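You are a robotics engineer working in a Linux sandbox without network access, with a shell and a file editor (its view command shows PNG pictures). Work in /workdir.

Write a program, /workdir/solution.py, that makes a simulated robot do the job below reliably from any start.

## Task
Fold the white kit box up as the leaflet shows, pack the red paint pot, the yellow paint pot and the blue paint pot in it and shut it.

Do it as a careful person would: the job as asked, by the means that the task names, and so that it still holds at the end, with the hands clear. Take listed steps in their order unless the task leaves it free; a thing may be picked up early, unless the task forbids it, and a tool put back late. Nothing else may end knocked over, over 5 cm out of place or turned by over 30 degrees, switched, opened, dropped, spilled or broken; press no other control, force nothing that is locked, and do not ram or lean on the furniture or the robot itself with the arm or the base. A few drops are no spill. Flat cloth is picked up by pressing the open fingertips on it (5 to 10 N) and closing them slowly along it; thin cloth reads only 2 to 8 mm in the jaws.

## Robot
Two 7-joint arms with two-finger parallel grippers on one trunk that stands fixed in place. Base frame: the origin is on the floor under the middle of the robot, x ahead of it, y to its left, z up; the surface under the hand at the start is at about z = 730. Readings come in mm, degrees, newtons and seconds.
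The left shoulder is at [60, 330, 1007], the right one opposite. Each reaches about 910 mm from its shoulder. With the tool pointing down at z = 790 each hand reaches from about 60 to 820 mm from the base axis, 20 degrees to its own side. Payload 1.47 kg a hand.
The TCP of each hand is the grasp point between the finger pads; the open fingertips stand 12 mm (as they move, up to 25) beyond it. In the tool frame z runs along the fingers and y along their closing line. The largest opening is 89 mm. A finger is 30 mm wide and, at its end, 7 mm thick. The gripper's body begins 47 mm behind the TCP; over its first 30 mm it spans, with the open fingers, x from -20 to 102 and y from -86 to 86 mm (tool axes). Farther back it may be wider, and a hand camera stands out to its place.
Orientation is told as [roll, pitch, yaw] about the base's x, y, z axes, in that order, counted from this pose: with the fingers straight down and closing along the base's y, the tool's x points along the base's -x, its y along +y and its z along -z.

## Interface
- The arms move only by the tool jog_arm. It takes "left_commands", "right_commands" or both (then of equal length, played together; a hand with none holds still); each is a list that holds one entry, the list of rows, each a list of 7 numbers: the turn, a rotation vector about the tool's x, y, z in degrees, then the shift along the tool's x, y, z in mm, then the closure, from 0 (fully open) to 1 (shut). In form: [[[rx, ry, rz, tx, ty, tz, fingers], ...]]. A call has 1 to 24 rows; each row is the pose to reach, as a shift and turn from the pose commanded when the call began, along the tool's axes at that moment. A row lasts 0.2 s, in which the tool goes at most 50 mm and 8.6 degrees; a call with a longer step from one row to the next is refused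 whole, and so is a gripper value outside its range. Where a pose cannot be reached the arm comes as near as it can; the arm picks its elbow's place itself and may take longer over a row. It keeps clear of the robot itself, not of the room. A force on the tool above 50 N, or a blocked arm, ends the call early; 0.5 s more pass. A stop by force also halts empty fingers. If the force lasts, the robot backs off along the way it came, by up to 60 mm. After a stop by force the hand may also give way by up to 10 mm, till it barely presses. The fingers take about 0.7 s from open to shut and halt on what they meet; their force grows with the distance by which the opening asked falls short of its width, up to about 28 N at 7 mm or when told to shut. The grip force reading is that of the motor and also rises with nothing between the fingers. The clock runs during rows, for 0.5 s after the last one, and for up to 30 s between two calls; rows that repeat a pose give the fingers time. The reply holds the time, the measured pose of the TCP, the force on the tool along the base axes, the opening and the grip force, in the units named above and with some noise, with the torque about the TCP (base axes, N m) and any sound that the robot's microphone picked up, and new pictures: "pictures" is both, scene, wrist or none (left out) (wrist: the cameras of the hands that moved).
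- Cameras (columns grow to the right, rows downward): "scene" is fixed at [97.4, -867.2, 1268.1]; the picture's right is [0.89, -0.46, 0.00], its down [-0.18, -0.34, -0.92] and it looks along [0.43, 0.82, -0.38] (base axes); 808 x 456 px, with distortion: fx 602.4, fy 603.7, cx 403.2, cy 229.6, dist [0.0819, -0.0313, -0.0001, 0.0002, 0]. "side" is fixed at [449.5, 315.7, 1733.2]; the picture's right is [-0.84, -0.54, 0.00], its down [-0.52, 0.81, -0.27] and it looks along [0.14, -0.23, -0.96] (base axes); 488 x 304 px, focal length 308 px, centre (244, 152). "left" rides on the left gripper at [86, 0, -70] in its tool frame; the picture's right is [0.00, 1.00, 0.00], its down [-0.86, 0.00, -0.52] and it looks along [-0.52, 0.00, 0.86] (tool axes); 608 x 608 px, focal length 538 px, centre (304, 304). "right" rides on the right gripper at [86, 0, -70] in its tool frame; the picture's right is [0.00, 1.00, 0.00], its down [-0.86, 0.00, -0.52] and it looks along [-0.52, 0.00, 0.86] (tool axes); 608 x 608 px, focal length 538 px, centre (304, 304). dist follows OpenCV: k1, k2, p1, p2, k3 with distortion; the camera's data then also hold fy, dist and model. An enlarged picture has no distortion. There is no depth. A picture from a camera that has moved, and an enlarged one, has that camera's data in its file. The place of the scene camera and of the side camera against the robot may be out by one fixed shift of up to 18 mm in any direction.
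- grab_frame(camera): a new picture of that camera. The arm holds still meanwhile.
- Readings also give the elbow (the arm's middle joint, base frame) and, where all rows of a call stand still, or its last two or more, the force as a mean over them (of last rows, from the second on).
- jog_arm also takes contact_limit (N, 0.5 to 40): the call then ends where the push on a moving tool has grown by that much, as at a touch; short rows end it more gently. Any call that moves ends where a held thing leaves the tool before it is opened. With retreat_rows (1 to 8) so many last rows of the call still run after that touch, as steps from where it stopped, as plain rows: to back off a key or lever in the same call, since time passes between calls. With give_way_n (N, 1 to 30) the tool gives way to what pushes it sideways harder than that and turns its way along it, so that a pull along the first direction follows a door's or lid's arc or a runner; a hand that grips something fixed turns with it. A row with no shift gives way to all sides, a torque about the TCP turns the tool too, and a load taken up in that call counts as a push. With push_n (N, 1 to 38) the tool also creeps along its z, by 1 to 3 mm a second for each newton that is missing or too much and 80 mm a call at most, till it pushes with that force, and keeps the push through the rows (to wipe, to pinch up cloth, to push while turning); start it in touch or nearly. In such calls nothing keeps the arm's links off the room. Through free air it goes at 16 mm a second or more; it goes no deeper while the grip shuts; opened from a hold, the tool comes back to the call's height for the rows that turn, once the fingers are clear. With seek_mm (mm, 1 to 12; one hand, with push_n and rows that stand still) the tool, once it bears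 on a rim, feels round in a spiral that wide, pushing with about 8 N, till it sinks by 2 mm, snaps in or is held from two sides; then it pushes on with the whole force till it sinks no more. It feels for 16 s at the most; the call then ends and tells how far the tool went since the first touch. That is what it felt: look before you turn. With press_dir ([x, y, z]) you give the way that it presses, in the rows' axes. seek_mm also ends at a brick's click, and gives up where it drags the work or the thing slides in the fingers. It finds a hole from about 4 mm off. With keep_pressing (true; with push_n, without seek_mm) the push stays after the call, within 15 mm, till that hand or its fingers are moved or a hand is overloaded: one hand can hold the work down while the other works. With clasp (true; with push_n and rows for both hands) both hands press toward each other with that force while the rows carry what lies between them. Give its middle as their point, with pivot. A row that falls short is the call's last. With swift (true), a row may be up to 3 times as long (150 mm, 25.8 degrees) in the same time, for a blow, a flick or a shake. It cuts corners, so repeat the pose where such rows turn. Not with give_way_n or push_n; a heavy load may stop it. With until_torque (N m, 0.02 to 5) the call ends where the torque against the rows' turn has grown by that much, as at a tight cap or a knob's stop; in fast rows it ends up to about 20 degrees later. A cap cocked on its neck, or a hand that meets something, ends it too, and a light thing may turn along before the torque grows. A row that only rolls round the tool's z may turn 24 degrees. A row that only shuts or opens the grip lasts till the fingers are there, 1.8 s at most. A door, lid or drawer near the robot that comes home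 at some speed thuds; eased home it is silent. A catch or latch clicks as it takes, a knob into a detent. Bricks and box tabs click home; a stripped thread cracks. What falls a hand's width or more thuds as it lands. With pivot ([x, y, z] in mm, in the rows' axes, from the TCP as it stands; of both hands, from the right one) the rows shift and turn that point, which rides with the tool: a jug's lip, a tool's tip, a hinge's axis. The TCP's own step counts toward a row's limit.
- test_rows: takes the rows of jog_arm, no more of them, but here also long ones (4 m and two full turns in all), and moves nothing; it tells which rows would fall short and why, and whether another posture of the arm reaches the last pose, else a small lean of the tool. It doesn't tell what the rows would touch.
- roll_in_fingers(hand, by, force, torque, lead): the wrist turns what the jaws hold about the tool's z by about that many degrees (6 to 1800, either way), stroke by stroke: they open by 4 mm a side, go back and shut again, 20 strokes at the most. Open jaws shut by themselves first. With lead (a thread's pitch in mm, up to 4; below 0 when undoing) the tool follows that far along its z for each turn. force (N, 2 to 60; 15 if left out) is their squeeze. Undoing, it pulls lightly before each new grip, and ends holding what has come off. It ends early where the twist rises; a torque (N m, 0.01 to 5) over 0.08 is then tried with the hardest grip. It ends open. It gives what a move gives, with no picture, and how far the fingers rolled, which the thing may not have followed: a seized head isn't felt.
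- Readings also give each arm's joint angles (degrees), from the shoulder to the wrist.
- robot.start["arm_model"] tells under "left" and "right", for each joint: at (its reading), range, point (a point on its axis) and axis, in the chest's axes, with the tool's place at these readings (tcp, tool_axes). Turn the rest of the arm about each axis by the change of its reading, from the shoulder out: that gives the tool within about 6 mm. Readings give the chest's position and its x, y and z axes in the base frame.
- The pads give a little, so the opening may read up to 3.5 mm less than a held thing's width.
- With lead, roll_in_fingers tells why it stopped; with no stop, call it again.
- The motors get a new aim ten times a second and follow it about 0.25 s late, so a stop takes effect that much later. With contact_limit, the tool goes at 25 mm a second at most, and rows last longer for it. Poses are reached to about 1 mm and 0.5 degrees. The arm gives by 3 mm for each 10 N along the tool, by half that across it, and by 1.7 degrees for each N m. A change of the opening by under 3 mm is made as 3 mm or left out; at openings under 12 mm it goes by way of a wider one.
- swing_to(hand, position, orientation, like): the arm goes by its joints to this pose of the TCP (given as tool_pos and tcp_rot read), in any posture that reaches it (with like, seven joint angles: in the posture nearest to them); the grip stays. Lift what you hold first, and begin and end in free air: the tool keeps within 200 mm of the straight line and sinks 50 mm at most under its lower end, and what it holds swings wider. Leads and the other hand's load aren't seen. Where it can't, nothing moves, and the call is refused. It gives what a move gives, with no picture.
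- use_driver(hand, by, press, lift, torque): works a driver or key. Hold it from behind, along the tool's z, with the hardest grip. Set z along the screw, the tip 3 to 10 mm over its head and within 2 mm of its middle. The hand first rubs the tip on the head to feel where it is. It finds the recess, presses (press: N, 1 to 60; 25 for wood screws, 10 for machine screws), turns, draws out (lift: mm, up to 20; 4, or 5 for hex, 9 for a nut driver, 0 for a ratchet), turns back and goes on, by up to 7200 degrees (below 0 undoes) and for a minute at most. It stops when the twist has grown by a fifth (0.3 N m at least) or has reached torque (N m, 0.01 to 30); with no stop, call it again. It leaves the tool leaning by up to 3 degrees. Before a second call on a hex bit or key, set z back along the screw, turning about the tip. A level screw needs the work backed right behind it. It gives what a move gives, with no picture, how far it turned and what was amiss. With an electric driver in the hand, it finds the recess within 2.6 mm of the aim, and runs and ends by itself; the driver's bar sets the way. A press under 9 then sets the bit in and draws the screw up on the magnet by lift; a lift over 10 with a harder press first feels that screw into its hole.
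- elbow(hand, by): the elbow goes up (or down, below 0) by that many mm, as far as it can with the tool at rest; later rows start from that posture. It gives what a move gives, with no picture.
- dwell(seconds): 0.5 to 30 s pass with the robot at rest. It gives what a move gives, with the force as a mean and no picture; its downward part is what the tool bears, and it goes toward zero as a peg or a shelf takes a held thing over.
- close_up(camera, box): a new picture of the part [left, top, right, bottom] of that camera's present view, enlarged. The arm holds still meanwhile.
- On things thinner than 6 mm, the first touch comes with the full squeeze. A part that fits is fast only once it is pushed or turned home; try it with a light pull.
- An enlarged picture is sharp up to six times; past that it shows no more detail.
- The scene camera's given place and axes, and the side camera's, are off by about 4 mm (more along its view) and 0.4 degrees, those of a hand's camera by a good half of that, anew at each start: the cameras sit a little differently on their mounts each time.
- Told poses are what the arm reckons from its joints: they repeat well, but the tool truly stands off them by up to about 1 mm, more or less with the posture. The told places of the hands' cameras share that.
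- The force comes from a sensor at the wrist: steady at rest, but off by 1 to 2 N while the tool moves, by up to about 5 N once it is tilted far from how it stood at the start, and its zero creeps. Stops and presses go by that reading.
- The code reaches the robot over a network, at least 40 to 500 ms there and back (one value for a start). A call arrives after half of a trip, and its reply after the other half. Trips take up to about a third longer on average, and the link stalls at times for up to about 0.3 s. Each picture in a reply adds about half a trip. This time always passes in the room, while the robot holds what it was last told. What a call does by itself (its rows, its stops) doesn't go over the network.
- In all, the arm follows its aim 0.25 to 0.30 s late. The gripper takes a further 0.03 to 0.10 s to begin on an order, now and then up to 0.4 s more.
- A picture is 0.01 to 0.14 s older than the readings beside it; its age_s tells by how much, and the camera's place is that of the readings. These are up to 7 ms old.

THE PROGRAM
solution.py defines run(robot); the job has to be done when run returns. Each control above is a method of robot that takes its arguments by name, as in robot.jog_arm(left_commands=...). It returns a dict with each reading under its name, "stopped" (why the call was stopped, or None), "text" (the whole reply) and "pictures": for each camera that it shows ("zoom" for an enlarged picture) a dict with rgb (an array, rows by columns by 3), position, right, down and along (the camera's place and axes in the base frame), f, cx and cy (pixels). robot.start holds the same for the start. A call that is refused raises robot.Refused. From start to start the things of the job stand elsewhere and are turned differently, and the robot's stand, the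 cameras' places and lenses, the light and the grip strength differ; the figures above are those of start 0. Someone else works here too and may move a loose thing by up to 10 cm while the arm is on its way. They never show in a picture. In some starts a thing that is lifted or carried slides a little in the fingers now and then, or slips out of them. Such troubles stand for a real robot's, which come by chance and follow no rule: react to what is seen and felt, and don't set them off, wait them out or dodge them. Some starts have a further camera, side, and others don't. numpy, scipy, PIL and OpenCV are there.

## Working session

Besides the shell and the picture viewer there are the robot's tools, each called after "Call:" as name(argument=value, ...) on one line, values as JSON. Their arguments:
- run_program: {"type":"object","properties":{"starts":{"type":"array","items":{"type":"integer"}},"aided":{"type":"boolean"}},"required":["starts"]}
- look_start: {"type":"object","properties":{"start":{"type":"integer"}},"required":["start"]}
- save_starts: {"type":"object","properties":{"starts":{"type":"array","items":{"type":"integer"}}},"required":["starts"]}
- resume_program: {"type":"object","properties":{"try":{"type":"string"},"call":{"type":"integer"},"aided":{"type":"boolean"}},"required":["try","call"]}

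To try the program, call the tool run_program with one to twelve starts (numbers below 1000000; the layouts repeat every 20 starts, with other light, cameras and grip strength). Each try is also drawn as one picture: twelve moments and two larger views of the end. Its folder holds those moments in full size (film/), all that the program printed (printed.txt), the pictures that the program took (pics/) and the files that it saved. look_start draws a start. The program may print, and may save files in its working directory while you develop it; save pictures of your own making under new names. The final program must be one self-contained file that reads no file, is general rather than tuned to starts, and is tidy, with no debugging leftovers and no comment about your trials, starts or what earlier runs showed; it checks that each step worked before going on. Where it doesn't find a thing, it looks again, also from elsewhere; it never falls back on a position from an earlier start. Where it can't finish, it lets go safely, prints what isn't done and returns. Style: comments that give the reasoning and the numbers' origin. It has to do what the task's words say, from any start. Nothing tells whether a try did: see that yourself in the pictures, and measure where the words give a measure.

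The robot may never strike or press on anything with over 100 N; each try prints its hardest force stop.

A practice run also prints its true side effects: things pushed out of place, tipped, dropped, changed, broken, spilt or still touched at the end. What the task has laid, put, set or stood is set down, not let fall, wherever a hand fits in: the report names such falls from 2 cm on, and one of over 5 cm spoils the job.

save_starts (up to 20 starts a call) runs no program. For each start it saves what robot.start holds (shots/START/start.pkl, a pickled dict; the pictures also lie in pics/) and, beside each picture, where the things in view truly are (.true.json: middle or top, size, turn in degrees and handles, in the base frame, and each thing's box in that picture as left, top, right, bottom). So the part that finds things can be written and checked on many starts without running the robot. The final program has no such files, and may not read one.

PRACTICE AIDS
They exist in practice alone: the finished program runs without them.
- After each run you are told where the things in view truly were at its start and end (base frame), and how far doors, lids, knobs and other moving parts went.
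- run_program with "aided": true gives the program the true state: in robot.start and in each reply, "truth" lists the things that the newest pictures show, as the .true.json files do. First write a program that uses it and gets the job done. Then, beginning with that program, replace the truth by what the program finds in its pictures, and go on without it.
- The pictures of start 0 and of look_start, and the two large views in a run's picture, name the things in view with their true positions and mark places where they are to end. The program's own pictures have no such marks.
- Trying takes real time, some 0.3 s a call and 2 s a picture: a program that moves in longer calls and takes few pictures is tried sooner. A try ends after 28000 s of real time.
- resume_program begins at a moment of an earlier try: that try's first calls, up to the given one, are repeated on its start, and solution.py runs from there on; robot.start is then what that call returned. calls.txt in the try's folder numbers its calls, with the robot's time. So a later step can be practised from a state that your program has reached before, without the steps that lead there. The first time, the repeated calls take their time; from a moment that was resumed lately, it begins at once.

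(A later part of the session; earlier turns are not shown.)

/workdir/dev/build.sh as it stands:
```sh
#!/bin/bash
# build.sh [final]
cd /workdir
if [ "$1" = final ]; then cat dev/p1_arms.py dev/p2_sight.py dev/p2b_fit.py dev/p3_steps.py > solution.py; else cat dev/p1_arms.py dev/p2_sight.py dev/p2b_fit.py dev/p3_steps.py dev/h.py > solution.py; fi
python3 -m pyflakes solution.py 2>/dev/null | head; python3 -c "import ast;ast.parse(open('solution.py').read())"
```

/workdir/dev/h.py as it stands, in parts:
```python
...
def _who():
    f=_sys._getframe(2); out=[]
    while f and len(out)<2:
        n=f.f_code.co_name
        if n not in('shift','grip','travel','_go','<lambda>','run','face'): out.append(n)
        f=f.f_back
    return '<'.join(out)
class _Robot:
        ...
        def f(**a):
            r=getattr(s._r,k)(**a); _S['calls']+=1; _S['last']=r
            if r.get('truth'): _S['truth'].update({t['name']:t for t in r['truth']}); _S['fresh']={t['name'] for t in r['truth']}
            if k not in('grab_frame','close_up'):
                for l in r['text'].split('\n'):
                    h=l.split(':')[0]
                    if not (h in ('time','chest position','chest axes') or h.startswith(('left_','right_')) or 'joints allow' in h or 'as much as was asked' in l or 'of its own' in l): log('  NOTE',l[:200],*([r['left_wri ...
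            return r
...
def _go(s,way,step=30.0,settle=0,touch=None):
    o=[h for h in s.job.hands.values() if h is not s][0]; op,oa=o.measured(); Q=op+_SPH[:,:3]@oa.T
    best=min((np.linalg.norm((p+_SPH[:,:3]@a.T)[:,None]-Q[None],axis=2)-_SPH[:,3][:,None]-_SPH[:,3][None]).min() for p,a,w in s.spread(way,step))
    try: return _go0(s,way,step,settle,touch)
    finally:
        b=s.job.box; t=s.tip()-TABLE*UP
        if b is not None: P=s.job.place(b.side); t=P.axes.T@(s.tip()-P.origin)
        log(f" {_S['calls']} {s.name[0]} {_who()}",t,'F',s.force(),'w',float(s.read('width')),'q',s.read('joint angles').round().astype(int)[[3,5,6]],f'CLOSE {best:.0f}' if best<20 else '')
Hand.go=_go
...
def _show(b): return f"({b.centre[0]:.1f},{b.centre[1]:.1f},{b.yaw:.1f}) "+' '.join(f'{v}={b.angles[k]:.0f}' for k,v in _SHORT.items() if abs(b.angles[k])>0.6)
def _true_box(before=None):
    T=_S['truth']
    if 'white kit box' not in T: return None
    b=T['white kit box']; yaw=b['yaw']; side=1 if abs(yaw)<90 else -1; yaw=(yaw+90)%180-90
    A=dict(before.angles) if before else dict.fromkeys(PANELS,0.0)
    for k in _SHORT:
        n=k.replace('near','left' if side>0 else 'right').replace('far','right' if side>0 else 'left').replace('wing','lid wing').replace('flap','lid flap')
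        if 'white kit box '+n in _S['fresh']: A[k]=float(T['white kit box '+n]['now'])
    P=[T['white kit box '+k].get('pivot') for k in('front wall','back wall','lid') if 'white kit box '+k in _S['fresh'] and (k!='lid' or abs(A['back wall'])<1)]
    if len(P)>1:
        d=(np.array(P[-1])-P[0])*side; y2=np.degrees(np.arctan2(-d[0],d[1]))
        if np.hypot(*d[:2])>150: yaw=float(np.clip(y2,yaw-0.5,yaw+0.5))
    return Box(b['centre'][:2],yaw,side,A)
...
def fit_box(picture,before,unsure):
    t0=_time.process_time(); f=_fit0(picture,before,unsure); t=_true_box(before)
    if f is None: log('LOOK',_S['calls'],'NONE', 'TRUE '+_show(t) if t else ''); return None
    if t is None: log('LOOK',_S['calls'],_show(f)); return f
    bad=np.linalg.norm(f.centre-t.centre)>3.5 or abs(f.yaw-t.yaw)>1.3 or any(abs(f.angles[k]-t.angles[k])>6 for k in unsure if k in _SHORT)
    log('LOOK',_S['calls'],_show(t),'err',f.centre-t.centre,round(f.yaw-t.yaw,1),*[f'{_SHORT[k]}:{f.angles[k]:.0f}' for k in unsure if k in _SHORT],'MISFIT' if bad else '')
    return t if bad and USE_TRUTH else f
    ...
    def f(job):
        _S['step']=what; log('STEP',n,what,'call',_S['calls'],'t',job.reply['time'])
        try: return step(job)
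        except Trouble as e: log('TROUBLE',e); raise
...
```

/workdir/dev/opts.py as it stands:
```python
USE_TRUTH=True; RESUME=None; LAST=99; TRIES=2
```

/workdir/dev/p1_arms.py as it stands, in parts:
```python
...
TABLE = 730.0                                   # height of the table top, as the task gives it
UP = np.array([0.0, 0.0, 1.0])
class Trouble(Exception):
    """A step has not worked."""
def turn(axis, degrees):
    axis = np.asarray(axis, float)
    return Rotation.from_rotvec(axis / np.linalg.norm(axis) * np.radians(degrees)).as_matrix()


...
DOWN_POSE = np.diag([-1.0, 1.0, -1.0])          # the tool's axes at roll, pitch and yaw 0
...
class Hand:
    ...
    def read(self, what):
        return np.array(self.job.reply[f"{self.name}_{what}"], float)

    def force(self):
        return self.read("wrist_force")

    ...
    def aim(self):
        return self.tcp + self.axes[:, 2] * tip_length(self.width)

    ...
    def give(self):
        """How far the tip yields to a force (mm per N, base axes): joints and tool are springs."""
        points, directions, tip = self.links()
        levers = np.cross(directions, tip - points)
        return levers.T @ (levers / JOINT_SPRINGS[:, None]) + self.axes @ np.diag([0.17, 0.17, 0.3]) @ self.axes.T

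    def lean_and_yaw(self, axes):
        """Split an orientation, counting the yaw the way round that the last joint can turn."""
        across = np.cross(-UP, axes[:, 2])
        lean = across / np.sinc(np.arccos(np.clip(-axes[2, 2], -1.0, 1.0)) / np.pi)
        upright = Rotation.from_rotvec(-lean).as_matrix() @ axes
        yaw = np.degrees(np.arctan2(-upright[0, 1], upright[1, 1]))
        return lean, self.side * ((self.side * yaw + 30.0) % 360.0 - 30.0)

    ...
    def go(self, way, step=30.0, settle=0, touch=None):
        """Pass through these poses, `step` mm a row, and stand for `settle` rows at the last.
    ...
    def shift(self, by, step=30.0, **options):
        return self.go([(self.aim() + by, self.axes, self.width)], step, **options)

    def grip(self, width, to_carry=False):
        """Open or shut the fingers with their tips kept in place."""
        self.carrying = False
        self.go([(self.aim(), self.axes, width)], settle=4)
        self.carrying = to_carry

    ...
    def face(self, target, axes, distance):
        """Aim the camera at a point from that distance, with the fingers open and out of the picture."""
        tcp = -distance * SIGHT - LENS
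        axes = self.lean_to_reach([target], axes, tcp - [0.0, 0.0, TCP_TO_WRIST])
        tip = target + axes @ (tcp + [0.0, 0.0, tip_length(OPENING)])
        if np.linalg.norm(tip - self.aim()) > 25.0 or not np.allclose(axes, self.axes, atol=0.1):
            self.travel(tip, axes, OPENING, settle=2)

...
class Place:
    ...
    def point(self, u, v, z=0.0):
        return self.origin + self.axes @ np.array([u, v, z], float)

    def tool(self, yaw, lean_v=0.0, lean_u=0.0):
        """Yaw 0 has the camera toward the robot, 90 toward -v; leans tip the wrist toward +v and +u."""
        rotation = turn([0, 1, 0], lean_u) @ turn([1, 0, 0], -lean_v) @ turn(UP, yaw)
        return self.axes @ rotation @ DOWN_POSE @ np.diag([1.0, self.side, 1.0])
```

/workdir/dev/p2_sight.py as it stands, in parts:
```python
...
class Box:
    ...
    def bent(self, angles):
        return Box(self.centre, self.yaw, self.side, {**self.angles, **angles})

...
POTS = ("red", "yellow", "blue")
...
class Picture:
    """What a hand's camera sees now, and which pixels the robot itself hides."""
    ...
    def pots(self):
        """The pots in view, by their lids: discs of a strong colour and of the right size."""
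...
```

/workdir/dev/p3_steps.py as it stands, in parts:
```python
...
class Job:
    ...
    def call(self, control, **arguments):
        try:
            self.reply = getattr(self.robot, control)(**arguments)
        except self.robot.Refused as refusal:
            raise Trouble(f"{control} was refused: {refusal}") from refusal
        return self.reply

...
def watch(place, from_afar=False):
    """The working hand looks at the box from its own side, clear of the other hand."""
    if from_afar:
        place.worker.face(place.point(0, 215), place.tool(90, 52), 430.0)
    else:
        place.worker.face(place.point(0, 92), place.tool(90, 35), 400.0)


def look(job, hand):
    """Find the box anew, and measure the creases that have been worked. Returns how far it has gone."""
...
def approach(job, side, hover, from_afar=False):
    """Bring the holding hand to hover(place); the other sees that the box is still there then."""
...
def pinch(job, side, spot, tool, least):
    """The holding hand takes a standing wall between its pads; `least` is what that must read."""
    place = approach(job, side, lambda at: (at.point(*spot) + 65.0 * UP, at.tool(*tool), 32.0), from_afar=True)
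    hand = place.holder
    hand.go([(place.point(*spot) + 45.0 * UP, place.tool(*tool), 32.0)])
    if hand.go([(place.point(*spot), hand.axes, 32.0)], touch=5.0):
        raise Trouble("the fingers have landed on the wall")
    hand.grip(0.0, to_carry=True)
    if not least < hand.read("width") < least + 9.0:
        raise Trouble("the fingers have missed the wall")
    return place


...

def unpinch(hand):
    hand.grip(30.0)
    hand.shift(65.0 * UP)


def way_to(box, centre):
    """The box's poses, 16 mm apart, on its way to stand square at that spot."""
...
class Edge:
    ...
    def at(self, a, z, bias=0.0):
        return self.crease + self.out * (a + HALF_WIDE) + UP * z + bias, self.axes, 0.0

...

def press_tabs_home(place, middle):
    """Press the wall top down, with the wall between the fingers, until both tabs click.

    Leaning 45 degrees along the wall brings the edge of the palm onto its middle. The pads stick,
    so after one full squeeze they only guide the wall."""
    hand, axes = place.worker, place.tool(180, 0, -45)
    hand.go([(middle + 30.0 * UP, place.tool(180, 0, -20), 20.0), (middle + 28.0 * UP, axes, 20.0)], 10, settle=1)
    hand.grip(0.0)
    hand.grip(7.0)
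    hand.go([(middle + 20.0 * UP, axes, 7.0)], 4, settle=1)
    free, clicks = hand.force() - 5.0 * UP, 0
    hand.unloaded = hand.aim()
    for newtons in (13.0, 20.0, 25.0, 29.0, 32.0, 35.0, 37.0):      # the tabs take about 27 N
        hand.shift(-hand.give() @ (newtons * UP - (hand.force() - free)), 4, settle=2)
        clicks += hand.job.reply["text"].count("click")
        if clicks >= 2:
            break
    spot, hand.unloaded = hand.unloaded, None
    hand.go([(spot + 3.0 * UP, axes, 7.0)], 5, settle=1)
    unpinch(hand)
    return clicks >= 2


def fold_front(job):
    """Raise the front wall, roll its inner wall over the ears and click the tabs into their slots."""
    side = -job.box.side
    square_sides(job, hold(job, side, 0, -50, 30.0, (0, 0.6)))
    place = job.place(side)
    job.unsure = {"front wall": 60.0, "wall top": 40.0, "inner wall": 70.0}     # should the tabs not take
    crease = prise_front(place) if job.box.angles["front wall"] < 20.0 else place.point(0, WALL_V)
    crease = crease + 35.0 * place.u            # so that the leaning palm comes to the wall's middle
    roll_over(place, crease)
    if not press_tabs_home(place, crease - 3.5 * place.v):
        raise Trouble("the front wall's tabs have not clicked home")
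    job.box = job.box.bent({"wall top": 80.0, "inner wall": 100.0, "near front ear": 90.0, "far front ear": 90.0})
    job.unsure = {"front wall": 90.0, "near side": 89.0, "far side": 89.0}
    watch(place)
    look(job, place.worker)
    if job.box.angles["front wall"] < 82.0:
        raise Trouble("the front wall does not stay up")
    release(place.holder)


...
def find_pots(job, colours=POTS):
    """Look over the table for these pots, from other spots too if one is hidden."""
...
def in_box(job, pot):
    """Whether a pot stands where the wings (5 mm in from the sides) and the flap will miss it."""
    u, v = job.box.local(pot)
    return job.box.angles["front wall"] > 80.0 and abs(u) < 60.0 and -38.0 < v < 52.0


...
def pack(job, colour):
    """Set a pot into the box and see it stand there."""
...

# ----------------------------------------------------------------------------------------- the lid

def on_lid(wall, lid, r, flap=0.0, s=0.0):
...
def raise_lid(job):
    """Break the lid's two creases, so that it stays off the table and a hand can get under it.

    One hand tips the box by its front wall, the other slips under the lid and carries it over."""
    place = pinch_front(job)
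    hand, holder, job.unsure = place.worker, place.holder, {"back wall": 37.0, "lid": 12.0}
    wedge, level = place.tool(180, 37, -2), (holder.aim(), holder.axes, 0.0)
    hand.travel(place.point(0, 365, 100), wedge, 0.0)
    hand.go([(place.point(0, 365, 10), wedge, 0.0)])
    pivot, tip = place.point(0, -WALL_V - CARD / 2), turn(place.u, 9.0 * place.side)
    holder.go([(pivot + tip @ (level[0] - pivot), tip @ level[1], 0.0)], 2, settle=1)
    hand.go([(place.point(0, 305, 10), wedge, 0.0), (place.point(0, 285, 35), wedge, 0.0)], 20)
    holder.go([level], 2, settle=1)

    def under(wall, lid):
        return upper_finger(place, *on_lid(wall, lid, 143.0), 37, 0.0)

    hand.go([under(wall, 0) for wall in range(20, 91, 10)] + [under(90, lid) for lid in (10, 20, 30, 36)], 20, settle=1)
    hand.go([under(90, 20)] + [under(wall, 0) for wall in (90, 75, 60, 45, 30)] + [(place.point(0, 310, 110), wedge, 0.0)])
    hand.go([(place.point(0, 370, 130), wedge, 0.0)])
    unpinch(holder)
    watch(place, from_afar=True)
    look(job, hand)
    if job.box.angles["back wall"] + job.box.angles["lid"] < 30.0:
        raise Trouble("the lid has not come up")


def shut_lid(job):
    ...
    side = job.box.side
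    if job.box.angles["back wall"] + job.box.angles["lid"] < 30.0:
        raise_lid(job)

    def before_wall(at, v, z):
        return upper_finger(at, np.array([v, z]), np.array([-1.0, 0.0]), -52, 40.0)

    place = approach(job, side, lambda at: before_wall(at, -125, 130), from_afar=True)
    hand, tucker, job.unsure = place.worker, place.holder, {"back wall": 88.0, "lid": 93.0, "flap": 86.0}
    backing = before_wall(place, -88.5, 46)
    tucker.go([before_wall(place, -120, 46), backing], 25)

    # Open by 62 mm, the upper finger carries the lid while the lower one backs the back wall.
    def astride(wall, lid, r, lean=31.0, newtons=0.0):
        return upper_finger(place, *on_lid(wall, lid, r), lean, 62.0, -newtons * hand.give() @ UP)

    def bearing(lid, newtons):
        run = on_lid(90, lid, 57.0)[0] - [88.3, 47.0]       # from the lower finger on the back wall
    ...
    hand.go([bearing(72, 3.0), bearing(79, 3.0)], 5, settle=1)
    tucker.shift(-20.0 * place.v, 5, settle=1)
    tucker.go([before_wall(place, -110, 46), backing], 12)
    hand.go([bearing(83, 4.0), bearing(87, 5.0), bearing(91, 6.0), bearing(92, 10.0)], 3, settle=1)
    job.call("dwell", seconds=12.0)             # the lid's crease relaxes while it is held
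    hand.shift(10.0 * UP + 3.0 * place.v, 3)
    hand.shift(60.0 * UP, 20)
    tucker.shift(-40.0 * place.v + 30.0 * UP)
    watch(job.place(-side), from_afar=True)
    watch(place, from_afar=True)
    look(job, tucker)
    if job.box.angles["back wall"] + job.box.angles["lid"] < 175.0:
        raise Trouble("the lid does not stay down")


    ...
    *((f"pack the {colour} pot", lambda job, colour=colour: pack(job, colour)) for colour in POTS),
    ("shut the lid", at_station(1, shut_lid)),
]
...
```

```bash
cd /workdir; python3 - <<'E'
import re
p='dev/p3_steps.py'; s=open(p).read()
def rep(a,b):
    global s
    assert s.count(a)==1,(s.count(a),a)
    s=s.replace(a,b)
rep('''    place = approach(job, side, lambda at: (at.point(*spot) + 65.0 * UP, at.tool(*tool), 32.0), from_afar=True)
''','''    place = approach(job, side, lambda at: (at.point(*spot) + 65.0 * UP, at.tool(tool[0]), 32.0), from_afar=True)
''')
rep('''def unpinch(hand):
    hand.grip(30.0)
    hand.shift(65.0 * UP)
''','''def unpinch(hand):
    """Leaning and turning in one move can flip the wrist, so the hand comes upright first."""
    hand.grip(30.0)
    hand.shift(65.0 * UP)
    hand.go([(hand.aim(), turn(UP, hand.lean_and_yaw(hand.axes)[1]) @ DOWN_POSE, 30.0)])
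''')
a=s.index('def press_tabs_home'); b=s.index('def fold_front')
s=s[:a]+'''def press_wall(hand):
    """Press the wall top flat, with the wall between the fingers. Returns the clicks heard.

    The hand leans 45 degrees along the wall, which brings the edge of its palm onto the top when
    the tips are 24 mm up. The pads stick, so they only guide the wall."""
    hand.grip(7.0)
    hand.shift((TABLE + 20.0 - hand.aim()[2]) * UP, 4, settle=1)
    free, clicks = hand.force() - 5.0 * UP, 0
    hand.unloaded = hand.aim()
    for newtons in (13.0, 20.0, 25.0, 29.0, 32.0, 35.0, 37.0):      # the tabs take about 27 N
        hand.shift(-hand.give() @ (newtons * UP - (hand.force() - free)), 4, settle=2)
        clicks += hand.job.reply["text"].count("click")
    hand.job.call("dwell", seconds=8.0)
    spot, hand.unloaded = hand.unloaded, None
    hand.go([(spot + 3.0 * UP, hand.axes, 7.0)], 5, settle=1)
    unpinch(hand)
    return clicks


'''+s[b:]
rep('''    if not press_tabs_home(place, crease - 3.5 * place.v):
''','''    middle = crease - 3.5 * place.v
    place.worker.go([(middle + 30.0 * UP, place.tool(180, 0, -20), 20.0),
                     (middle + 28.0 * UP, place.tool(180, 0, -45), 20.0)], 10, settle=1)
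    place.worker.grip(0.0)                      # brings the tabs over their slots
    if press_wall(place.worker) < 2:
''')
rep('''    unpinch(holder)
    watch(place, from_afar=True)
''','''    press_wall(holder)                          # each pinch has squeezed the wall top up by 3 degrees
    watch(place, from_afar=True)
''')
rep('''    hand, tucker, job.unsure = place.worker, place.holder, {"back wall": 88.0, "lid": 93.0, "flap": 86.0}
''','''    hand, tucker, job.unsure = place.worker, place.holder, {"back wall": 88.0, "lid": 93.0}
    job.box = job.box.bent({"back wall": 55.0, "lid": 56.0, "flap": 70.0})      # should the lid spring back
''')
rep('''    watch(job.place(-side), from_afar=True)
    watch(place, from_afar=True)
    look(job, tucker)
''','''    watch(place, from_afar=True)
    # Seen slantwise from a corner, a lid that has risen stands out against the table.
    tucker.face(place.point(0, 0, 30), job.place(-side).tool(45, 48, -12), 360.0)
    look(job, tucker)
''')
rep('''# ----------------------------------------------------------------------------------------- the lid
''','''def count_pots(job):
    """See all three pots in the box at once, before the lid hides them."""
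    place = job.place(job.box.side)
    for _ in range(3):
        watch(job.place(-place.side), from_afar=True)
        watch(place)
        look(job, place.worker)
        seen = Picture(place.worker).pots()
        missing = [colour for colour in POTS if colour not in seen or not in_box(job, seen[colour])]
        if not missing:
            return
        find_pots(job, missing)
        pack(job, missing[0])
    raise Trouble(f"the {missing[0]} pot is not in the box")


# ----------------------------------------------------------------------------------------- the lid
''')
rep('''    ("shut the lid", at''','''    ("count the pots", count_pots),
    ("shut the lid", at''')
open(p,'w').write(s)
p='dev/h.py'; s=open(p).read()
rep('''f'CLOSE {best:.0f}' if best<20 else '')''','''f'CLOSE {best:.0f}' if best<20 else '',*([_S['truth'].get('white kit box '+k,{}).get('now') for k in('wall top','inner wall')] if 'press_wall' in _who() else []))''')
rep('''or any(abs(f.angles[k]-t.angles[k])>6 for k in unsure if k in _SHORT)''','''or any(abs(f.angles[k]-t.angles[k])>6 for k in unsure if k in _SHORT and _tname(k,t.side) in _S['fresh'])''')
rep('''def _true_box(before=None):''','''def _tname(k,side): return 'white kit box '+k.replace('near','left' if side>0 else 'right').replace('far','right' if side>0 else 'left').replace('wing','lid wing').replace('flap','lid flap')
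def _true_box(before=None):''')
open(p,'w').write(s)
E
echo 'USE_TRUTH=False; RESUME=None; LAST=99; TRIES=3' > dev/opts.py; dev/build.sh
```

```text
(no output)
```

Call:
run_program(starts=[16,1,2,4,5,7,9,11,14,15,18,19], aided=true)

```text
start 16: the program ran to its end; ended at 920 s after 421 calls; force stops 0; side effects: none; picture: runs/039_start16/film.png
truly, at the start (base frame, mm): white kit box middle [511.0, 281.0, 731.0], turned 168.0 degrees; red paint pot middle [507.0, -151.0, 744.0], turned 13.0 degrees; white kit box inside top [510.0, 279.0, 733.0], turned 168.0 degrees; yellow paint pot middle [613.0, -135.0, 744.0], turned -135.0 degrees; blue paint pot middle [705.0, -179.0, 744.0], turned -50.0 degrees; white kit box right back ear middle [367.0, 196.0, 731.0], turned to 0.0 degrees (shut 90.0, open 0.0); white kit box right side middle [390.0, 306.0, 731.0], turned to 0.0 degrees (shut 90.0, open 0.0); white kit box lid flap middle [444.0, -37.0, 731.0], turned to 0.0 degrees (shut 90.0, open 0.0); white kit box back wall middle [487.0, 170.0, 731.0], turned to -0.0 degrees (shut 90.0, open 0.0); white kit box right lid wing middle [354.0, 84.0, 731.0], turned to 0.0 degrees (shut 90.0, open 0.0); white kit box right front ear middle [414.0, 416.0, 731.0], turned to -0.0 degrees (shut 90.0, open 0.0); white kit box lid middle [465.0, 64.0, 731.0], turned to -0.0 degrees (shut 90.0, open 0.0); white kit box front wall middle [534.0, 391.0, 731.0], turned to -0.0 degrees (shut 90.0, open 0.0); white kit box wall top middle [540.0, 421.0, 731.0], turned to -0.0 degrees (shut 90.0, open 0.0); white kit box left back ear middle [608.0, 145.0, 731.0], turned to 0.0 degrees (shut 90.0, open 0.0); white kit box left side middle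 [631.0, 255.0, 731.0], turned to 0.0 degrees (shut 90.0, open 0.0)
truly, at the end (base frame, mm): white kit box middle [462.0, 188.0, 731.0], turned -179.0 degrees; red paint pot middle [509.0, 160.0, 747.0], turned 6.0 degrees; white kit box inside top [462.0, 186.0, 733.0], turned -179.0 degrees; yellow paint pot middle [416.0, 159.0, 747.0], turned -142.0 degrees; blue paint pot middle [464.0, 210.0, 747.0], turned -51.0 degrees; white kit box right front ear middle [393.0, 271.0, 758.0], turned to 89.6 degrees (shut 90.0, open 0.0); white kit box wall top middle [461.0, 272.0, 785.0], turned to 88.3 degrees (shut 90.0, open 0.0); white kit box front wall middle [461.0, 275.0, 758.0], turned to 89.5 degrees (shut 90.0, open 0.0); white kit box inner wall middle [461.0, 268.0, 759.0], turned to 91.0 degrees (shut 90.0, open 0.0); white kit box lid flap middle [461.0, 263.0, 756.0], turned to 85.2 degrees (shut 90.0, open 0.0); white kit box right side middle [365.0, 187.0, 758.0], turned to 89.7 degrees (shut 90.0, open 0.0); white kit box right lid wing middle [372.0, 183.0, 761.0], turned to 96.5 degrees (shut 90.0, open 0.0); white kit box lid middle [462.0, 181.0, 781.0], turned to 94.5 degrees (shut 90.0, open 0.0); white kit box left front ear middle [528.0, 272.0, 758.0], turned to 89.6 degrees (shut 90.0, open 0.0); white kit box right back ear middle [395.0, 104.0, 758.0], turned to 89.5 degrees (shut 90.0, open 0.0); white kit box left lid wing middle [551.0, 185.0, 761.0], turned to 96.6 degrees (shut 90.0, open 0.0)
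truly, parts that move: white kit box right back ear turns from 90 (shut) to 0 (open) degrees: 0 at the start, -22 to 169.6 on the way, 89.5 at the end; white kit box right side turns from 90 (shut) to 0 (open) degrees: 0 at the start, 0 to 144.1 on the way, 89.7 at the end; white kit box lid flap turns from 90 (shut) to 0 (open) degrees: 0 at the start, 0 to 101.9 on the way, 85.2 at the end; white kit box back wall turns from 90 (shut) to 0 (open) degrees: -0 at the start, -0.1 to 90.5 on the way, 87.8 at the end; white kit box right lid wing turns from 90 (shut) to 0 (open) degrees: 0 at the start, -0.1 to 168.9 on the way, 96.5 at the end; white kit box right front ear turns from 90 (shut) to 0 (open) degrees: -0 at the start, -22 to 169 on the way, 89.6 at the end; white kit box lid turns from 90 (shut) to 0 (open) degrees: -0 at the start, -0.8 to 94.6 on the way, 94.5 at the end; white kit box front wall turns from 90 (shut) to 0 (open) degrees: -0 at the start, -0.1 to 90.8 on the way, 89.5 at the end

start 1: the program ran to its end; ended at 880 s after 435 calls; force stops 1, the hardest at 50 N; side effects: none; picture: runs/039_start1/film.png
truly, at the start (base frame, mm): white kit box middle [494.0, 240.0, 731.0], turned 13.0 degrees; red paint pot middle [506.0, -104.0, 744.0], turned 129.0 degrees; white kit box inside top [493.0, 242.0, 733.0], turned 13.0 degrees; yellow paint pot middle [670.0, -197.0, 744.0], turned -111.0 degrees; blue paint pot middle [554.0, -210.0, 744.0], turned 3.0 degrees; white kit box left side middle [374.0, 212.0, 731.0], turned to 0.0 degrees (shut 90.0, open 0.0); white kit box front wall middle [519.0, 130.0, 731.0], turned to -0.0 degrees (shut 90.0, open 0.0); white kit box back wall middle [468.0, 351.0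, 731.0], turned to -0.0 degrees (shut 90.0, open 0.0); white kit box left front ear middle [399.0, 103.0, 731.0], turned to -0.0 degrees (shut 90.0, open 0.0); white kit box left back ear middle [348.0, 322.0, 731.0], turned to 0.0 degrees (shut 90.0, open 0.0); white kit box wall top middle [526.0, 101.0, 731.0], turned to -0.0 degrees (shut 90.0, open 0.0); white kit box right side middle [614.0, 268.0, 731.0], turned to 0.0 degrees (shut 90.0, open 0.0); white kit box inner wall middle [533.0, 72.0, 731.0], turned to -0.0 degrees (shut 90.0, open 0.0); white kit box right front ear middle [639.0, 158.0, 731.0], turned to -0.0 degrees (shut 90.0, open 0.0); white kit box right back ear middle [588.0, 378.0, 731.0], turned to 0.0 degrees (shut 90.0, open 0.0); white kit box lid middle [443.0, 456.0, 731.0], turned to 0.0 degrees (shut 90.0, open 0.0)
truly, at the end (base frame, mm): white kit box middle [430.0, 29.0, 731.0], turned 1.0 degrees; red paint pot middle [477.0, 58.0, 747.0], turned 119.0 degrees; white kit box inside top [430.0, 31.0, 733.0], turned 1.0 degrees; yellow paint pot middle [385.0, 57.0, 747.0], turned -111.0 degrees; blue paint pot middle [429.0, 7.0, 747.0], turned 2.0 degrees; white kit box left front ear middle [363.0, -55.0, 758.0], turned to 89.6 degrees (shut 90.0, open 0.0); white kit box wall top middle [431.0, -54.0, 785.0], turned to 88.8 degrees (shut 90.0, open 0.0); white kit box front wall middle [431.0, -57.0, 758.0], turned to 89.5 degrees (shut 90.0, open 0.0); white kit box inner wall middle [431.0, -50.0, 759.0], turned to 90.5 degrees (shut 90.0, open 0.0); white kit box lid flap middle [431.0, -46.0, 756.0], turned to 85.2 degrees (shut 90.0, open 0.0); white kit box left side middle [333.0, 29.0, 758.0], turned to 89.7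 degrees (shut 90.0, open 0.0); white kit box left lid wing middle [341.0, 33.0, 761.0], turned to 98.1 degrees (shut 90.0, open 0.0); white kit box lid middle [430.0, 36.0, 781.0], turned to 94.5 degrees (shut 90.0, open 0.0); white kit box right front ear middle [498.0, -53.0, 758.0], turned to 89.6 degrees (shut 90.0, open 0.0); white kit box left back ear middle [362.0, 112.0, 758.0], turned to 89.5 degrees (shut 90.0, open 0.0); white kit box right lid wing middle [519.0, 35.0, 761.0], turned to 98.1 degrees (shut 90.0, open 0.0)
truly, parts that move: white kit box left side turns from 90 (shut) to 0 (open) degrees: 0 at the start, 0 to 144.2 on the way, 89.7 at the end; white kit box front wall turns from 90 (shut) to 0 (open) degrees: -0 at the start, -0.1 to 91.2 on the way, 89.5 at the end; white kit box back wall turns from 90 (shut) to 0 (open) degrees: -0 at the start, -0.1 to 90.5 on the way, 87.8 at the end; white kit box left front ear turns from 90 (shut) to 0 (open) degrees: -0 at the start, -22.3 to 170.1 on the way, 89.6 at the end; white kit box left back ear turns from 90 (shut) to 0 (open) degrees: 0 at the start, -22.2 to 169 on the way, 89.5 at the end; white kit box wall top turns from 90 (shut) to 0 (open) degrees: -0 at the start, -0.1 to 91.7 on the way, 88.8 at the end; white kit box right side turns from 90 (shut) to 0 (open) degrees: 0 at the start, 0 to 142.1 on the way, 89.7 at the end; white kit box inner wall turns from 90 (shut) to 0 (open) degrees: -0 at the start, -0 to 122.6 on the way, 90.5 at the end
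Could not fold up the near side: the left arm stopped: stopped in row 4 (left hand): the force on the tool passed its limit at 50 N (the readings are from after the stop); the commanded pose is now the measured one.

start 2: the program ran to its end; ended at 859 s after 384 calls; force stops 3, the hardest at 50 N; side effects: kit box lid is still touched; picture: runs/039_start2/film.png
truly, at the start (base frame, mm): white kit box middle [459.0, 167.0, 731.0], turned -9.0 degrees; red paint pot middle [435.0, -197.0, 744.0], turned -122.0 degrees; white kit box inside top [459.0, 169.0, 733.0], turned -9.0 degrees; yellow paint pot middle [438.0, -99.0, 744.0], turned 18.0 degrees; blue paint pot middle [522.0, -193.0, 744.0], turned 121.0 degrees; white kit box back wall middle [476.0, 279.0, 731.0], turned to -0.0 degrees (shut 90.0, open 0.0); white kit box left back ear middle [354.0, 297.0, 731.0], turned to 0.0 degrees (shut 90.0, open 0.0); white kit box left side middle [337.0, 186.0, 731.0], turned to 0.0 degrees (shut 90.0, open 0.0); white kit box lid middle [492.0, 386.0, 731.0], turned to 0.0 degrees (shut 90.0, open 0.0); white kit box right back ear middle [598.0, 260.0, 731.0], turned to 0.0 degrees (shut 90.0, open 0.0); white kit box right side middle [581.0, 149.0, 731.0], turned to 0.0 degrees (shut 90.0, open 0.0); white kit box left lid wing middle [381.0, 406.0, 731.0], turned to 0.0 degrees (shut 90.0, open 0.0); white kit box front wall middle [442.0, 55.0, 731.0], turned to -0.0 degrees (shut 90.0, open 0.0); white kit box left front ear middle [321.0, 74.0, 731.0], turned to -0.0 degrees (shut 90.0, open 0.0); white kit box wall top middle [438.0, 26.0, 731.0], turned to -0.0 degrees (shut 90.0, open 0.0); white kit box right lid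 wing middle [604.0, 372.0, 731.0], turned to 0.0 degrees (shut 90.0, open 0.0)
truly, at the end (base frame, mm): white kit box middle [433.0, 33.0, 731.0], turned 1.0 degrees; red paint pot middle [435.0, -197.0, 744.0], turned -122.0 degrees; white kit box inside top [433.0, 34.0, 733.0], turned 1.0 degrees; yellow paint pot middle [351.0, -166.0, 744.0], turned 18.0 degrees; blue paint pot middle [522.0, -193.0, 744.0], turned 121.0 degrees; white kit box lid middle [429.0, 254.0, 731.0], turned to 0.0 degrees (shut 90.0, open 0.0); white kit box left lid wing middle [316.0, 255.0, 732.0], turned to 0.1 degrees (shut 90.0, open 0.0); white kit box right lid wing middle [518.0, 259.0, 752.0], turned to 98.5 degrees (shut 90.0, open 0.0); white kit box back wall middle [431.0, 146.0, 731.0], turned to -0.0 degrees (shut 90.0, open 0.0); white kit box right back ear middle [499.0, 117.0, 759.0], turned to 91.0 degrees (shut 90.0, open 0.0); white kit box lid flap middle [427.0, 348.0, 750.0], turned to 54.5 degrees (shut 90.0, open 0.0); white kit box left back ear middle [363.0, 114.0, 759.0], turned to 91.1 degrees (shut 90.0, open 0.0); white kit box right side middle [530.0, 34.0, 758.0], turned to 88.9 degrees (shut 90.0, open 0.0); white kit box left side middle [336.0, 31.0, 758.0], turned to 88.9 degrees (shut 90.0, open 0.0); white kit box inner wall middle [434.0, -47.0, 759.0], turned to 95.2 degrees (shut 90.0, open 0.0); white kit box right front ear middle [502.0, -49.0, 759.0], turned to 89.6 degrees (shut 90.0, open 0.0)
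truly, parts that move: white kit box back wall turns from 90 (shut) to 0 (open) degrees: -0 at the start, -0.1 to 0.9 on the way, -0 at the end; white kit box left back ear turns from 90 (shut) to 0 (open) degrees: 0 at the start, -21.2 to 168.7 on the way, 91.1 at the end; white kit box left side turns from 90 (shut) to 0 (open) degrees: 0 at the start, 0 to 143.9 on the way, 88.9 at the end; white kit box lid turns from 90 (shut) to 0 (open) degrees: 0 at the start, -0.4 to 0.1 on the way, 0 at the end; white kit box right back ear turns from 90 (shut) to 0 (open) degrees: 0 at the start, -13.2 to 168.5 on the way, 91 at the end; white kit box right side turns from 90 (shut) to 0 (open) degrees: 0 at the start, 0 to 141 on the way, 88.9 at the end; white kit box left lid wing turns from 90 (shut) to 0 (open) degrees: 0 at the start, 0 to 0.4 on the way, 0.1 at the end; white kit box front wall turns from 90 (shut) to 0 (open) degrees: -0 at the start, -0.2 to 91.5 on the way, 89.5 at the end
Could not fold and lock the front wall: the fingers have not got under the front flap.
Could not fold and lock the front wall: the fingers have not got under the front flap.
Could not fold up the near wing: the left arm stopped: stopped in row 5 (left hand): the force on the tool passed its limit at 50 N (the readings are from after the stop); the commanded pose is now the measured one.
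Could not fold up the near wing: the left arm stopped: stopped in row 4 (left hand): the force on the tool passed its limit at 50 N (the readings are from after the stop); the commanded pose is now the measured one.
Could not fold up the near wing: the left arm stopped: stopped in row 5 (left hand): the force on the tool passed its limit at 50 N (the readings are from after the stop); the commanded pose is now the measured one.

start 4: the program ran to its end; ended at 494 s after 238 calls; force stops 0; side effects: kit box is still touched; picture: runs/039_start4/film.png
truly, at the start (base frame, mm): white kit box middle [626.0, 142.0, 731.0], turned -6.0 degrees; red paint pot middle [568.0, -282.0, 744.0], turned -98.0 degrees; white kit box inside top [626.0, 144.0, 733.0], turned -6.0 degrees; yellow paint pot middle [621.0, -173.0, 744.0], turned -132.0 degrees; blue paint pot middle [758.0, -245.0, 744.0], turned 172.0 degrees; white kit box left side middle [503.0, 156.0, 731.0], turned to 0.0 degrees (shut 90.0, open 0.0); white kit box left front ear middle [491.0, 44.0, 731.0], turned to -0.0 degrees (shut 90.0, open 0.0); white kit box left back ear middle [516.0, 268.0, 731.0], turned to 0.0 degrees (shut 90.0, open 0.0); white kit box front wall middle [613.0, 29.0, 731.0], turned to -0.0 degrees (shut 90.0, open 0.0); white kit box wall top middle [610.0, 0.0, 731.0], turned to -0.0 degrees (shut 90.0, open 0.0); white kit box inner wall middle [607.0, -30.0, 731.0], turned to -0.0 degrees (shut 90.0, open 0.0); white kit box back wall middle [639.0, 255.0, 731.0], turned to -0.0 degrees (shut 90.0, open 0.0); white kit box left lid wing middle [539.0, 378.0, 731.0], turned to 0.0 degrees (shut 90.0, open 0.0); white kit box right side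 middle [748.0, 128.0, 731.0], turned to 0.0 degrees (shut 90.0, open 0.0); white kit box lid middle [651.0, 362.0, 731.0], turned to 0.0 degrees (shut 90.0, open 0.0); white kit box right front ear middle [736.0, 16.0, 731.0], turned to -0.0 degrees (shut 90.0, open 0.0)
truly, at the end (base frame, mm): white kit box middle [514.0, 191.0, 731.0], turned 5.0 degrees; red paint pot middle [568.0, -282.0, 744.0], turned -98.0 degrees; white kit box inside top [514.0, 193.0, 733.0], turned 5.0 degrees; yellow paint pot middle [621.0, -173.0, 744.0], turned -132.0 degrees; blue paint pot middle [758.0, -245.0, 744.0], turned 172.0 degrees; white kit box back wall middle [504.0, 304.0, 731.0], turned to 0.2 degrees (shut 90.0, open 0.0); white kit box inner wall middle [529.0, 22.0, 744.0], turned to 17.2 degrees (shut 90.0, open 0.0); white kit box right back ear middle [577.0, 280.0, 761.0], turned to 91.1 degrees (shut 90.0, open 0.0); white kit box left back ear middle [438.0, 269.0, 760.0], turned to 89.2 degrees (shut 90.0, open 0.0); white kit box wall top middle [526.0, 49.0, 733.0], turned to 6.3 degrees (shut 90.0, open 0.0); white kit box right side middle [614.0, 200.0, 758.0], turned to 82.9 degrees (shut 90.0, open 0.0); white kit box left side middle [416.0, 183.0, 758.0], turned to 85.6 degrees (shut 90.0, open 0.0); white kit box front wall middle [524.0, 78.0, 732.0], turned to 0.6 degrees (shut 90.0, open 0.0); white kit box right front ear middle [592.0, 118.0, 761.0], turned to 96.9 degrees (shut 90.0, open 0.0); white kit box left front ear middle [452.0, 105.0, 760.0], turned to 94.8 degrees (shut 90.0, open 0.0); white kit box lid middle [495.0, 412.0, 732.0], turned to -0.1 degrees (shut 90.0, open 0.0)
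truly, parts that move: white kit box left side turns from 90 (shut) to 0 (open) degrees: 0 at the start, 0 to 144.2 on the way, 85.6 at the end; white kit box left front ear turns from 90 (shut) to 0 (open) degrees: -0 at the start, -22.1 to 166.1 on the way, 94.8 at the end; white kit box left back ear turns from 90 (shut) to 0 (open) degrees: 0 at the start, -22.1 to 167.1 on the way, 89.2 at the end; white kit box front wall turns from 90 (shut) to 0 (open) degrees: -0 at the start, -0.2 to 11 on the way, 0.6 at the end; white kit box wall top turns from 90 (shut) to 0 (open) degrees: -0 at the start, -0.7 to 18.4 on the way, 6.3 at the end; white kit box inner wall turns from 90 (shut) to 0 (open) degrees: -0 at the start, -0 to 45.3 on the way, 17.2 at the end; white kit box back wall turns from 90 (shut) to 0 (open) degrees: -0 at the start, -0 to 0.2 on the way, 0.2 at the end; white kit box left lid wing turns from 90 (shut) to 0 (open) degrees: 0 at the start, 0 to 0 on the way, 0 at the end
Could not fold and lock the front wall: the fingers have not got under the front flap.
Could not fold and lock the front wall: the fingers have not got under the front flap.
Could not fold and lock the front wall: the fingers have not got under the front flap.

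start 5: the program ran to its end; ended at 930 s after 424 calls; force stops 0; side effects: none; picture: runs/039_start5/film.png
truly, at the start (base frame, mm): white kit box middle [480.0, 170.0, 731.0], turned -11.0 degrees; red paint pot middle [705.0, -89.0, 744.0], turned -134.0 degrees; white kit box inside top [480.0, 171.0, 733.0], turned -11.0 degrees; yellow paint pot middle [628.0, -98.0, 744.0], turned -5.0 degrees; blue paint pot middle [369.0, -87.0, 744.0], turned 51.0 degrees; white kit box left side middle [359.0, 194.0, 731.0], turned to 0.0 degrees (shut 90.0, open 0.0); white kit box front wall middle [458.0, 58.0, 731.0], turned to -0.0 degrees (shut 90.0, open 0.0); white kit box left front ear middle [337.0, 83.0, 731.0], turned to -0.0 degrees (shut 90.0, open 0.0); white kit box wall top middle [452.0, 29.0, 731.0], turned to -0.0 degrees (shut 90.0, open 0.0); white kit box back wall middle [502.0, 281.0, 731.0], turned to -0.0 degrees (shut 90.0, open 0.0); white kit box inner wall middle [446.0, 0.0, 731.0], turned to -0.0 degrees (shut 90.0, open 0.0); white kit box left back ear middle [381.0, 304.0, 731.0], turned to 0.0 degrees (shut 90.0, open 0.0); white kit box right side middle [601.0, 146.0, 731.0], turned to 0.0 degrees (shut 90.0, open 0.0); white kit box right front ear middle [579.0, 35.0, 731.0], turned to -0.0 degrees (shut 90.0, open 0.0); white kit box right back ear middle [622.0, 256.0, 731.0], turned to 0.0 degrees (shut 90.0, open 0.0); white kit box lid middle [523.0, 387.0, 731.0], turned to 0.0 degrees (shut 90.0, open 0.0)
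truly, at the end (base frame, mm): white kit box middle [430.0, 30.0, 731.0], turned 1.0 degrees; red paint pot middle [473.0, 60.0, 747.0], turned -141.0 degrees; white kit box inside top [430.0, 32.0, 733.0], turned 1.0 degrees; yellow paint pot middle [378.0, 57.0, 747.0], turned -13.0 degrees; blue paint pot middle [427.0, 8.0, 747.0], turned 43.0 degrees; white kit box left front ear middle [364.0, -55.0, 758.0], turned to 89.6 degrees (shut 90.0, open 0.0); white kit box wall top middle [432.0, -53.0, 785.0], turned to 88.3 degrees (shut 90.0, open 0.0); white kit box front wall middle [432.0, -56.0, 758.0], turned to 89.5 degrees (shut 90.0, open 0.0); white kit box inner wall middle [432.0, -49.0, 759.0], turned to 90.9 degrees (shut 90.0, open 0.0); white kit box lid flap middle [432.0, -45.0, 756.0], turned to 85.2 degrees (shut 90.0, open 0.0); white kit box left side middle [333.0, 28.0, 758.0], turned to 89.7 degrees (shut 90.0, open 0.0); white kit box left lid wing middle [341.0, 33.0, 761.0], turned to 99.0 degrees (shut 90.0, open 0.0); white kit box lid middle [429.0, 37.0, 781.0], turned to 94.5 degrees (shut 90.0, open 0.0); white kit box right front ear middle [499.0, -51.0, 758.0], turned to 89.6 degrees (shut 90.0, open 0.0); white kit box left back ear middle [360.0, 112.0, 758.0], turned to 89.5 degrees (shut 90.0, open 0.0); white kit box right lid wing middle [518.0, 37.0, 761.0], turned to 98.6 degrees (shut 90.0, open 0.0)
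truly, parts that move: white kit box left side turns from 90 (shut) to 0 (open) degrees: 0 at the start, 0 to 143.9 on the way, 89.7 at the end; white kit box front wall turns from 90 (shut) to 0 (open) degrees: -0 at the start, -0.1 to 91.1 on the way, 89.5 at the end; white kit box left front ear turns from 90 (shut) to 0 (open) degrees: -0 at the start, -21.3 to 168.1 on the way, 89.6 at the end; white kit box wall top turns from 90 (shut) to 0 (open) degrees: -0 at the start, -0.1 to 90.3 on the way, 88.3 at the end; white kit box back wall turns from 90 (shut) to 0 (open) degrees: -0 at the start, -0.1 to 90.5 on the way, 87.8 at the end; white kit box inner wall turns from 90 (shut) to 0 (open) degrees: -0 at the start, -0 to 127.5 on the way, 90.9 at the end; white kit box left back ear turns from 90 (shut) to 0 (open) degrees: 0 at the start, -21.3 to 167.1 on the way, 89.5 at the end; white kit box right side turns from 90 (shut) to 0 (open) degrees: 0 at the start, 0 to 140.4 on the way, 89.7 at the end

start 7: the program ran to its end; ended at 870 s after 422 calls; force stops 0; side effects: none; picture: runs/039_start7/film.png
truly, at the start (base frame, mm): white kit box middle [541.0, 184.0, 731.0], turned -3.0 degrees; red paint pot middle [442.0, -100.0, 744.0], turned 179.0 degrees; white kit box inside top [541.0, 185.0, 733.0], turned -3.0 degrees; yellow paint pot middle [665.0, -84.0, 744.0], turned 104.0 degrees; blue paint pot middle [746.0, -156.0, 744.0], turned 115.0 degrees; white kit box left side middle [418.0, 190.0, 731.0], turned to 0.0 degrees (shut 90.0, open 0.0); white kit box left back ear middle [424.0, 302.0, 731.0], turned to 0.0 degrees (shut 90.0, open 0.0); white kit box left front ear middle [413.0, 78.0, 731.0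], turned to -0.0 degrees (shut 90.0, open 0.0); white kit box back wall middle [547.0, 297.0, 731.0], turned to -0.0 degrees (shut 90.0, open 0.0); white kit box front wall middle [535.0, 70.0, 731.0], turned to -0.0 degrees (shut 90.0, open 0.0); white kit box wall top middle [534.0, 41.0, 731.0], turned to -0.0 degrees (shut 90.0, open 0.0); white kit box left lid wing middle [440.0, 414.0, 731.0], turned to 0.0 degrees (shut 90.0, open 0.0); white kit box inner wall middle [532.0, 11.0, 731.0], turned to -0.0 degrees (shut 90.0, open 0.0); white kit box lid middle [553.0, 405.0, 731.0], turned to 0.0 degrees (shut 90.0, open 0.0); white kit box right side middle [664.0, 177.0, 731.0], turned to 0.0 degrees (shut 90.0, open 0.0); white kit box right back ear middle [670.0, 290.0, 731.0], turned to 0.0 degrees (shut 90.0, open 0.0)
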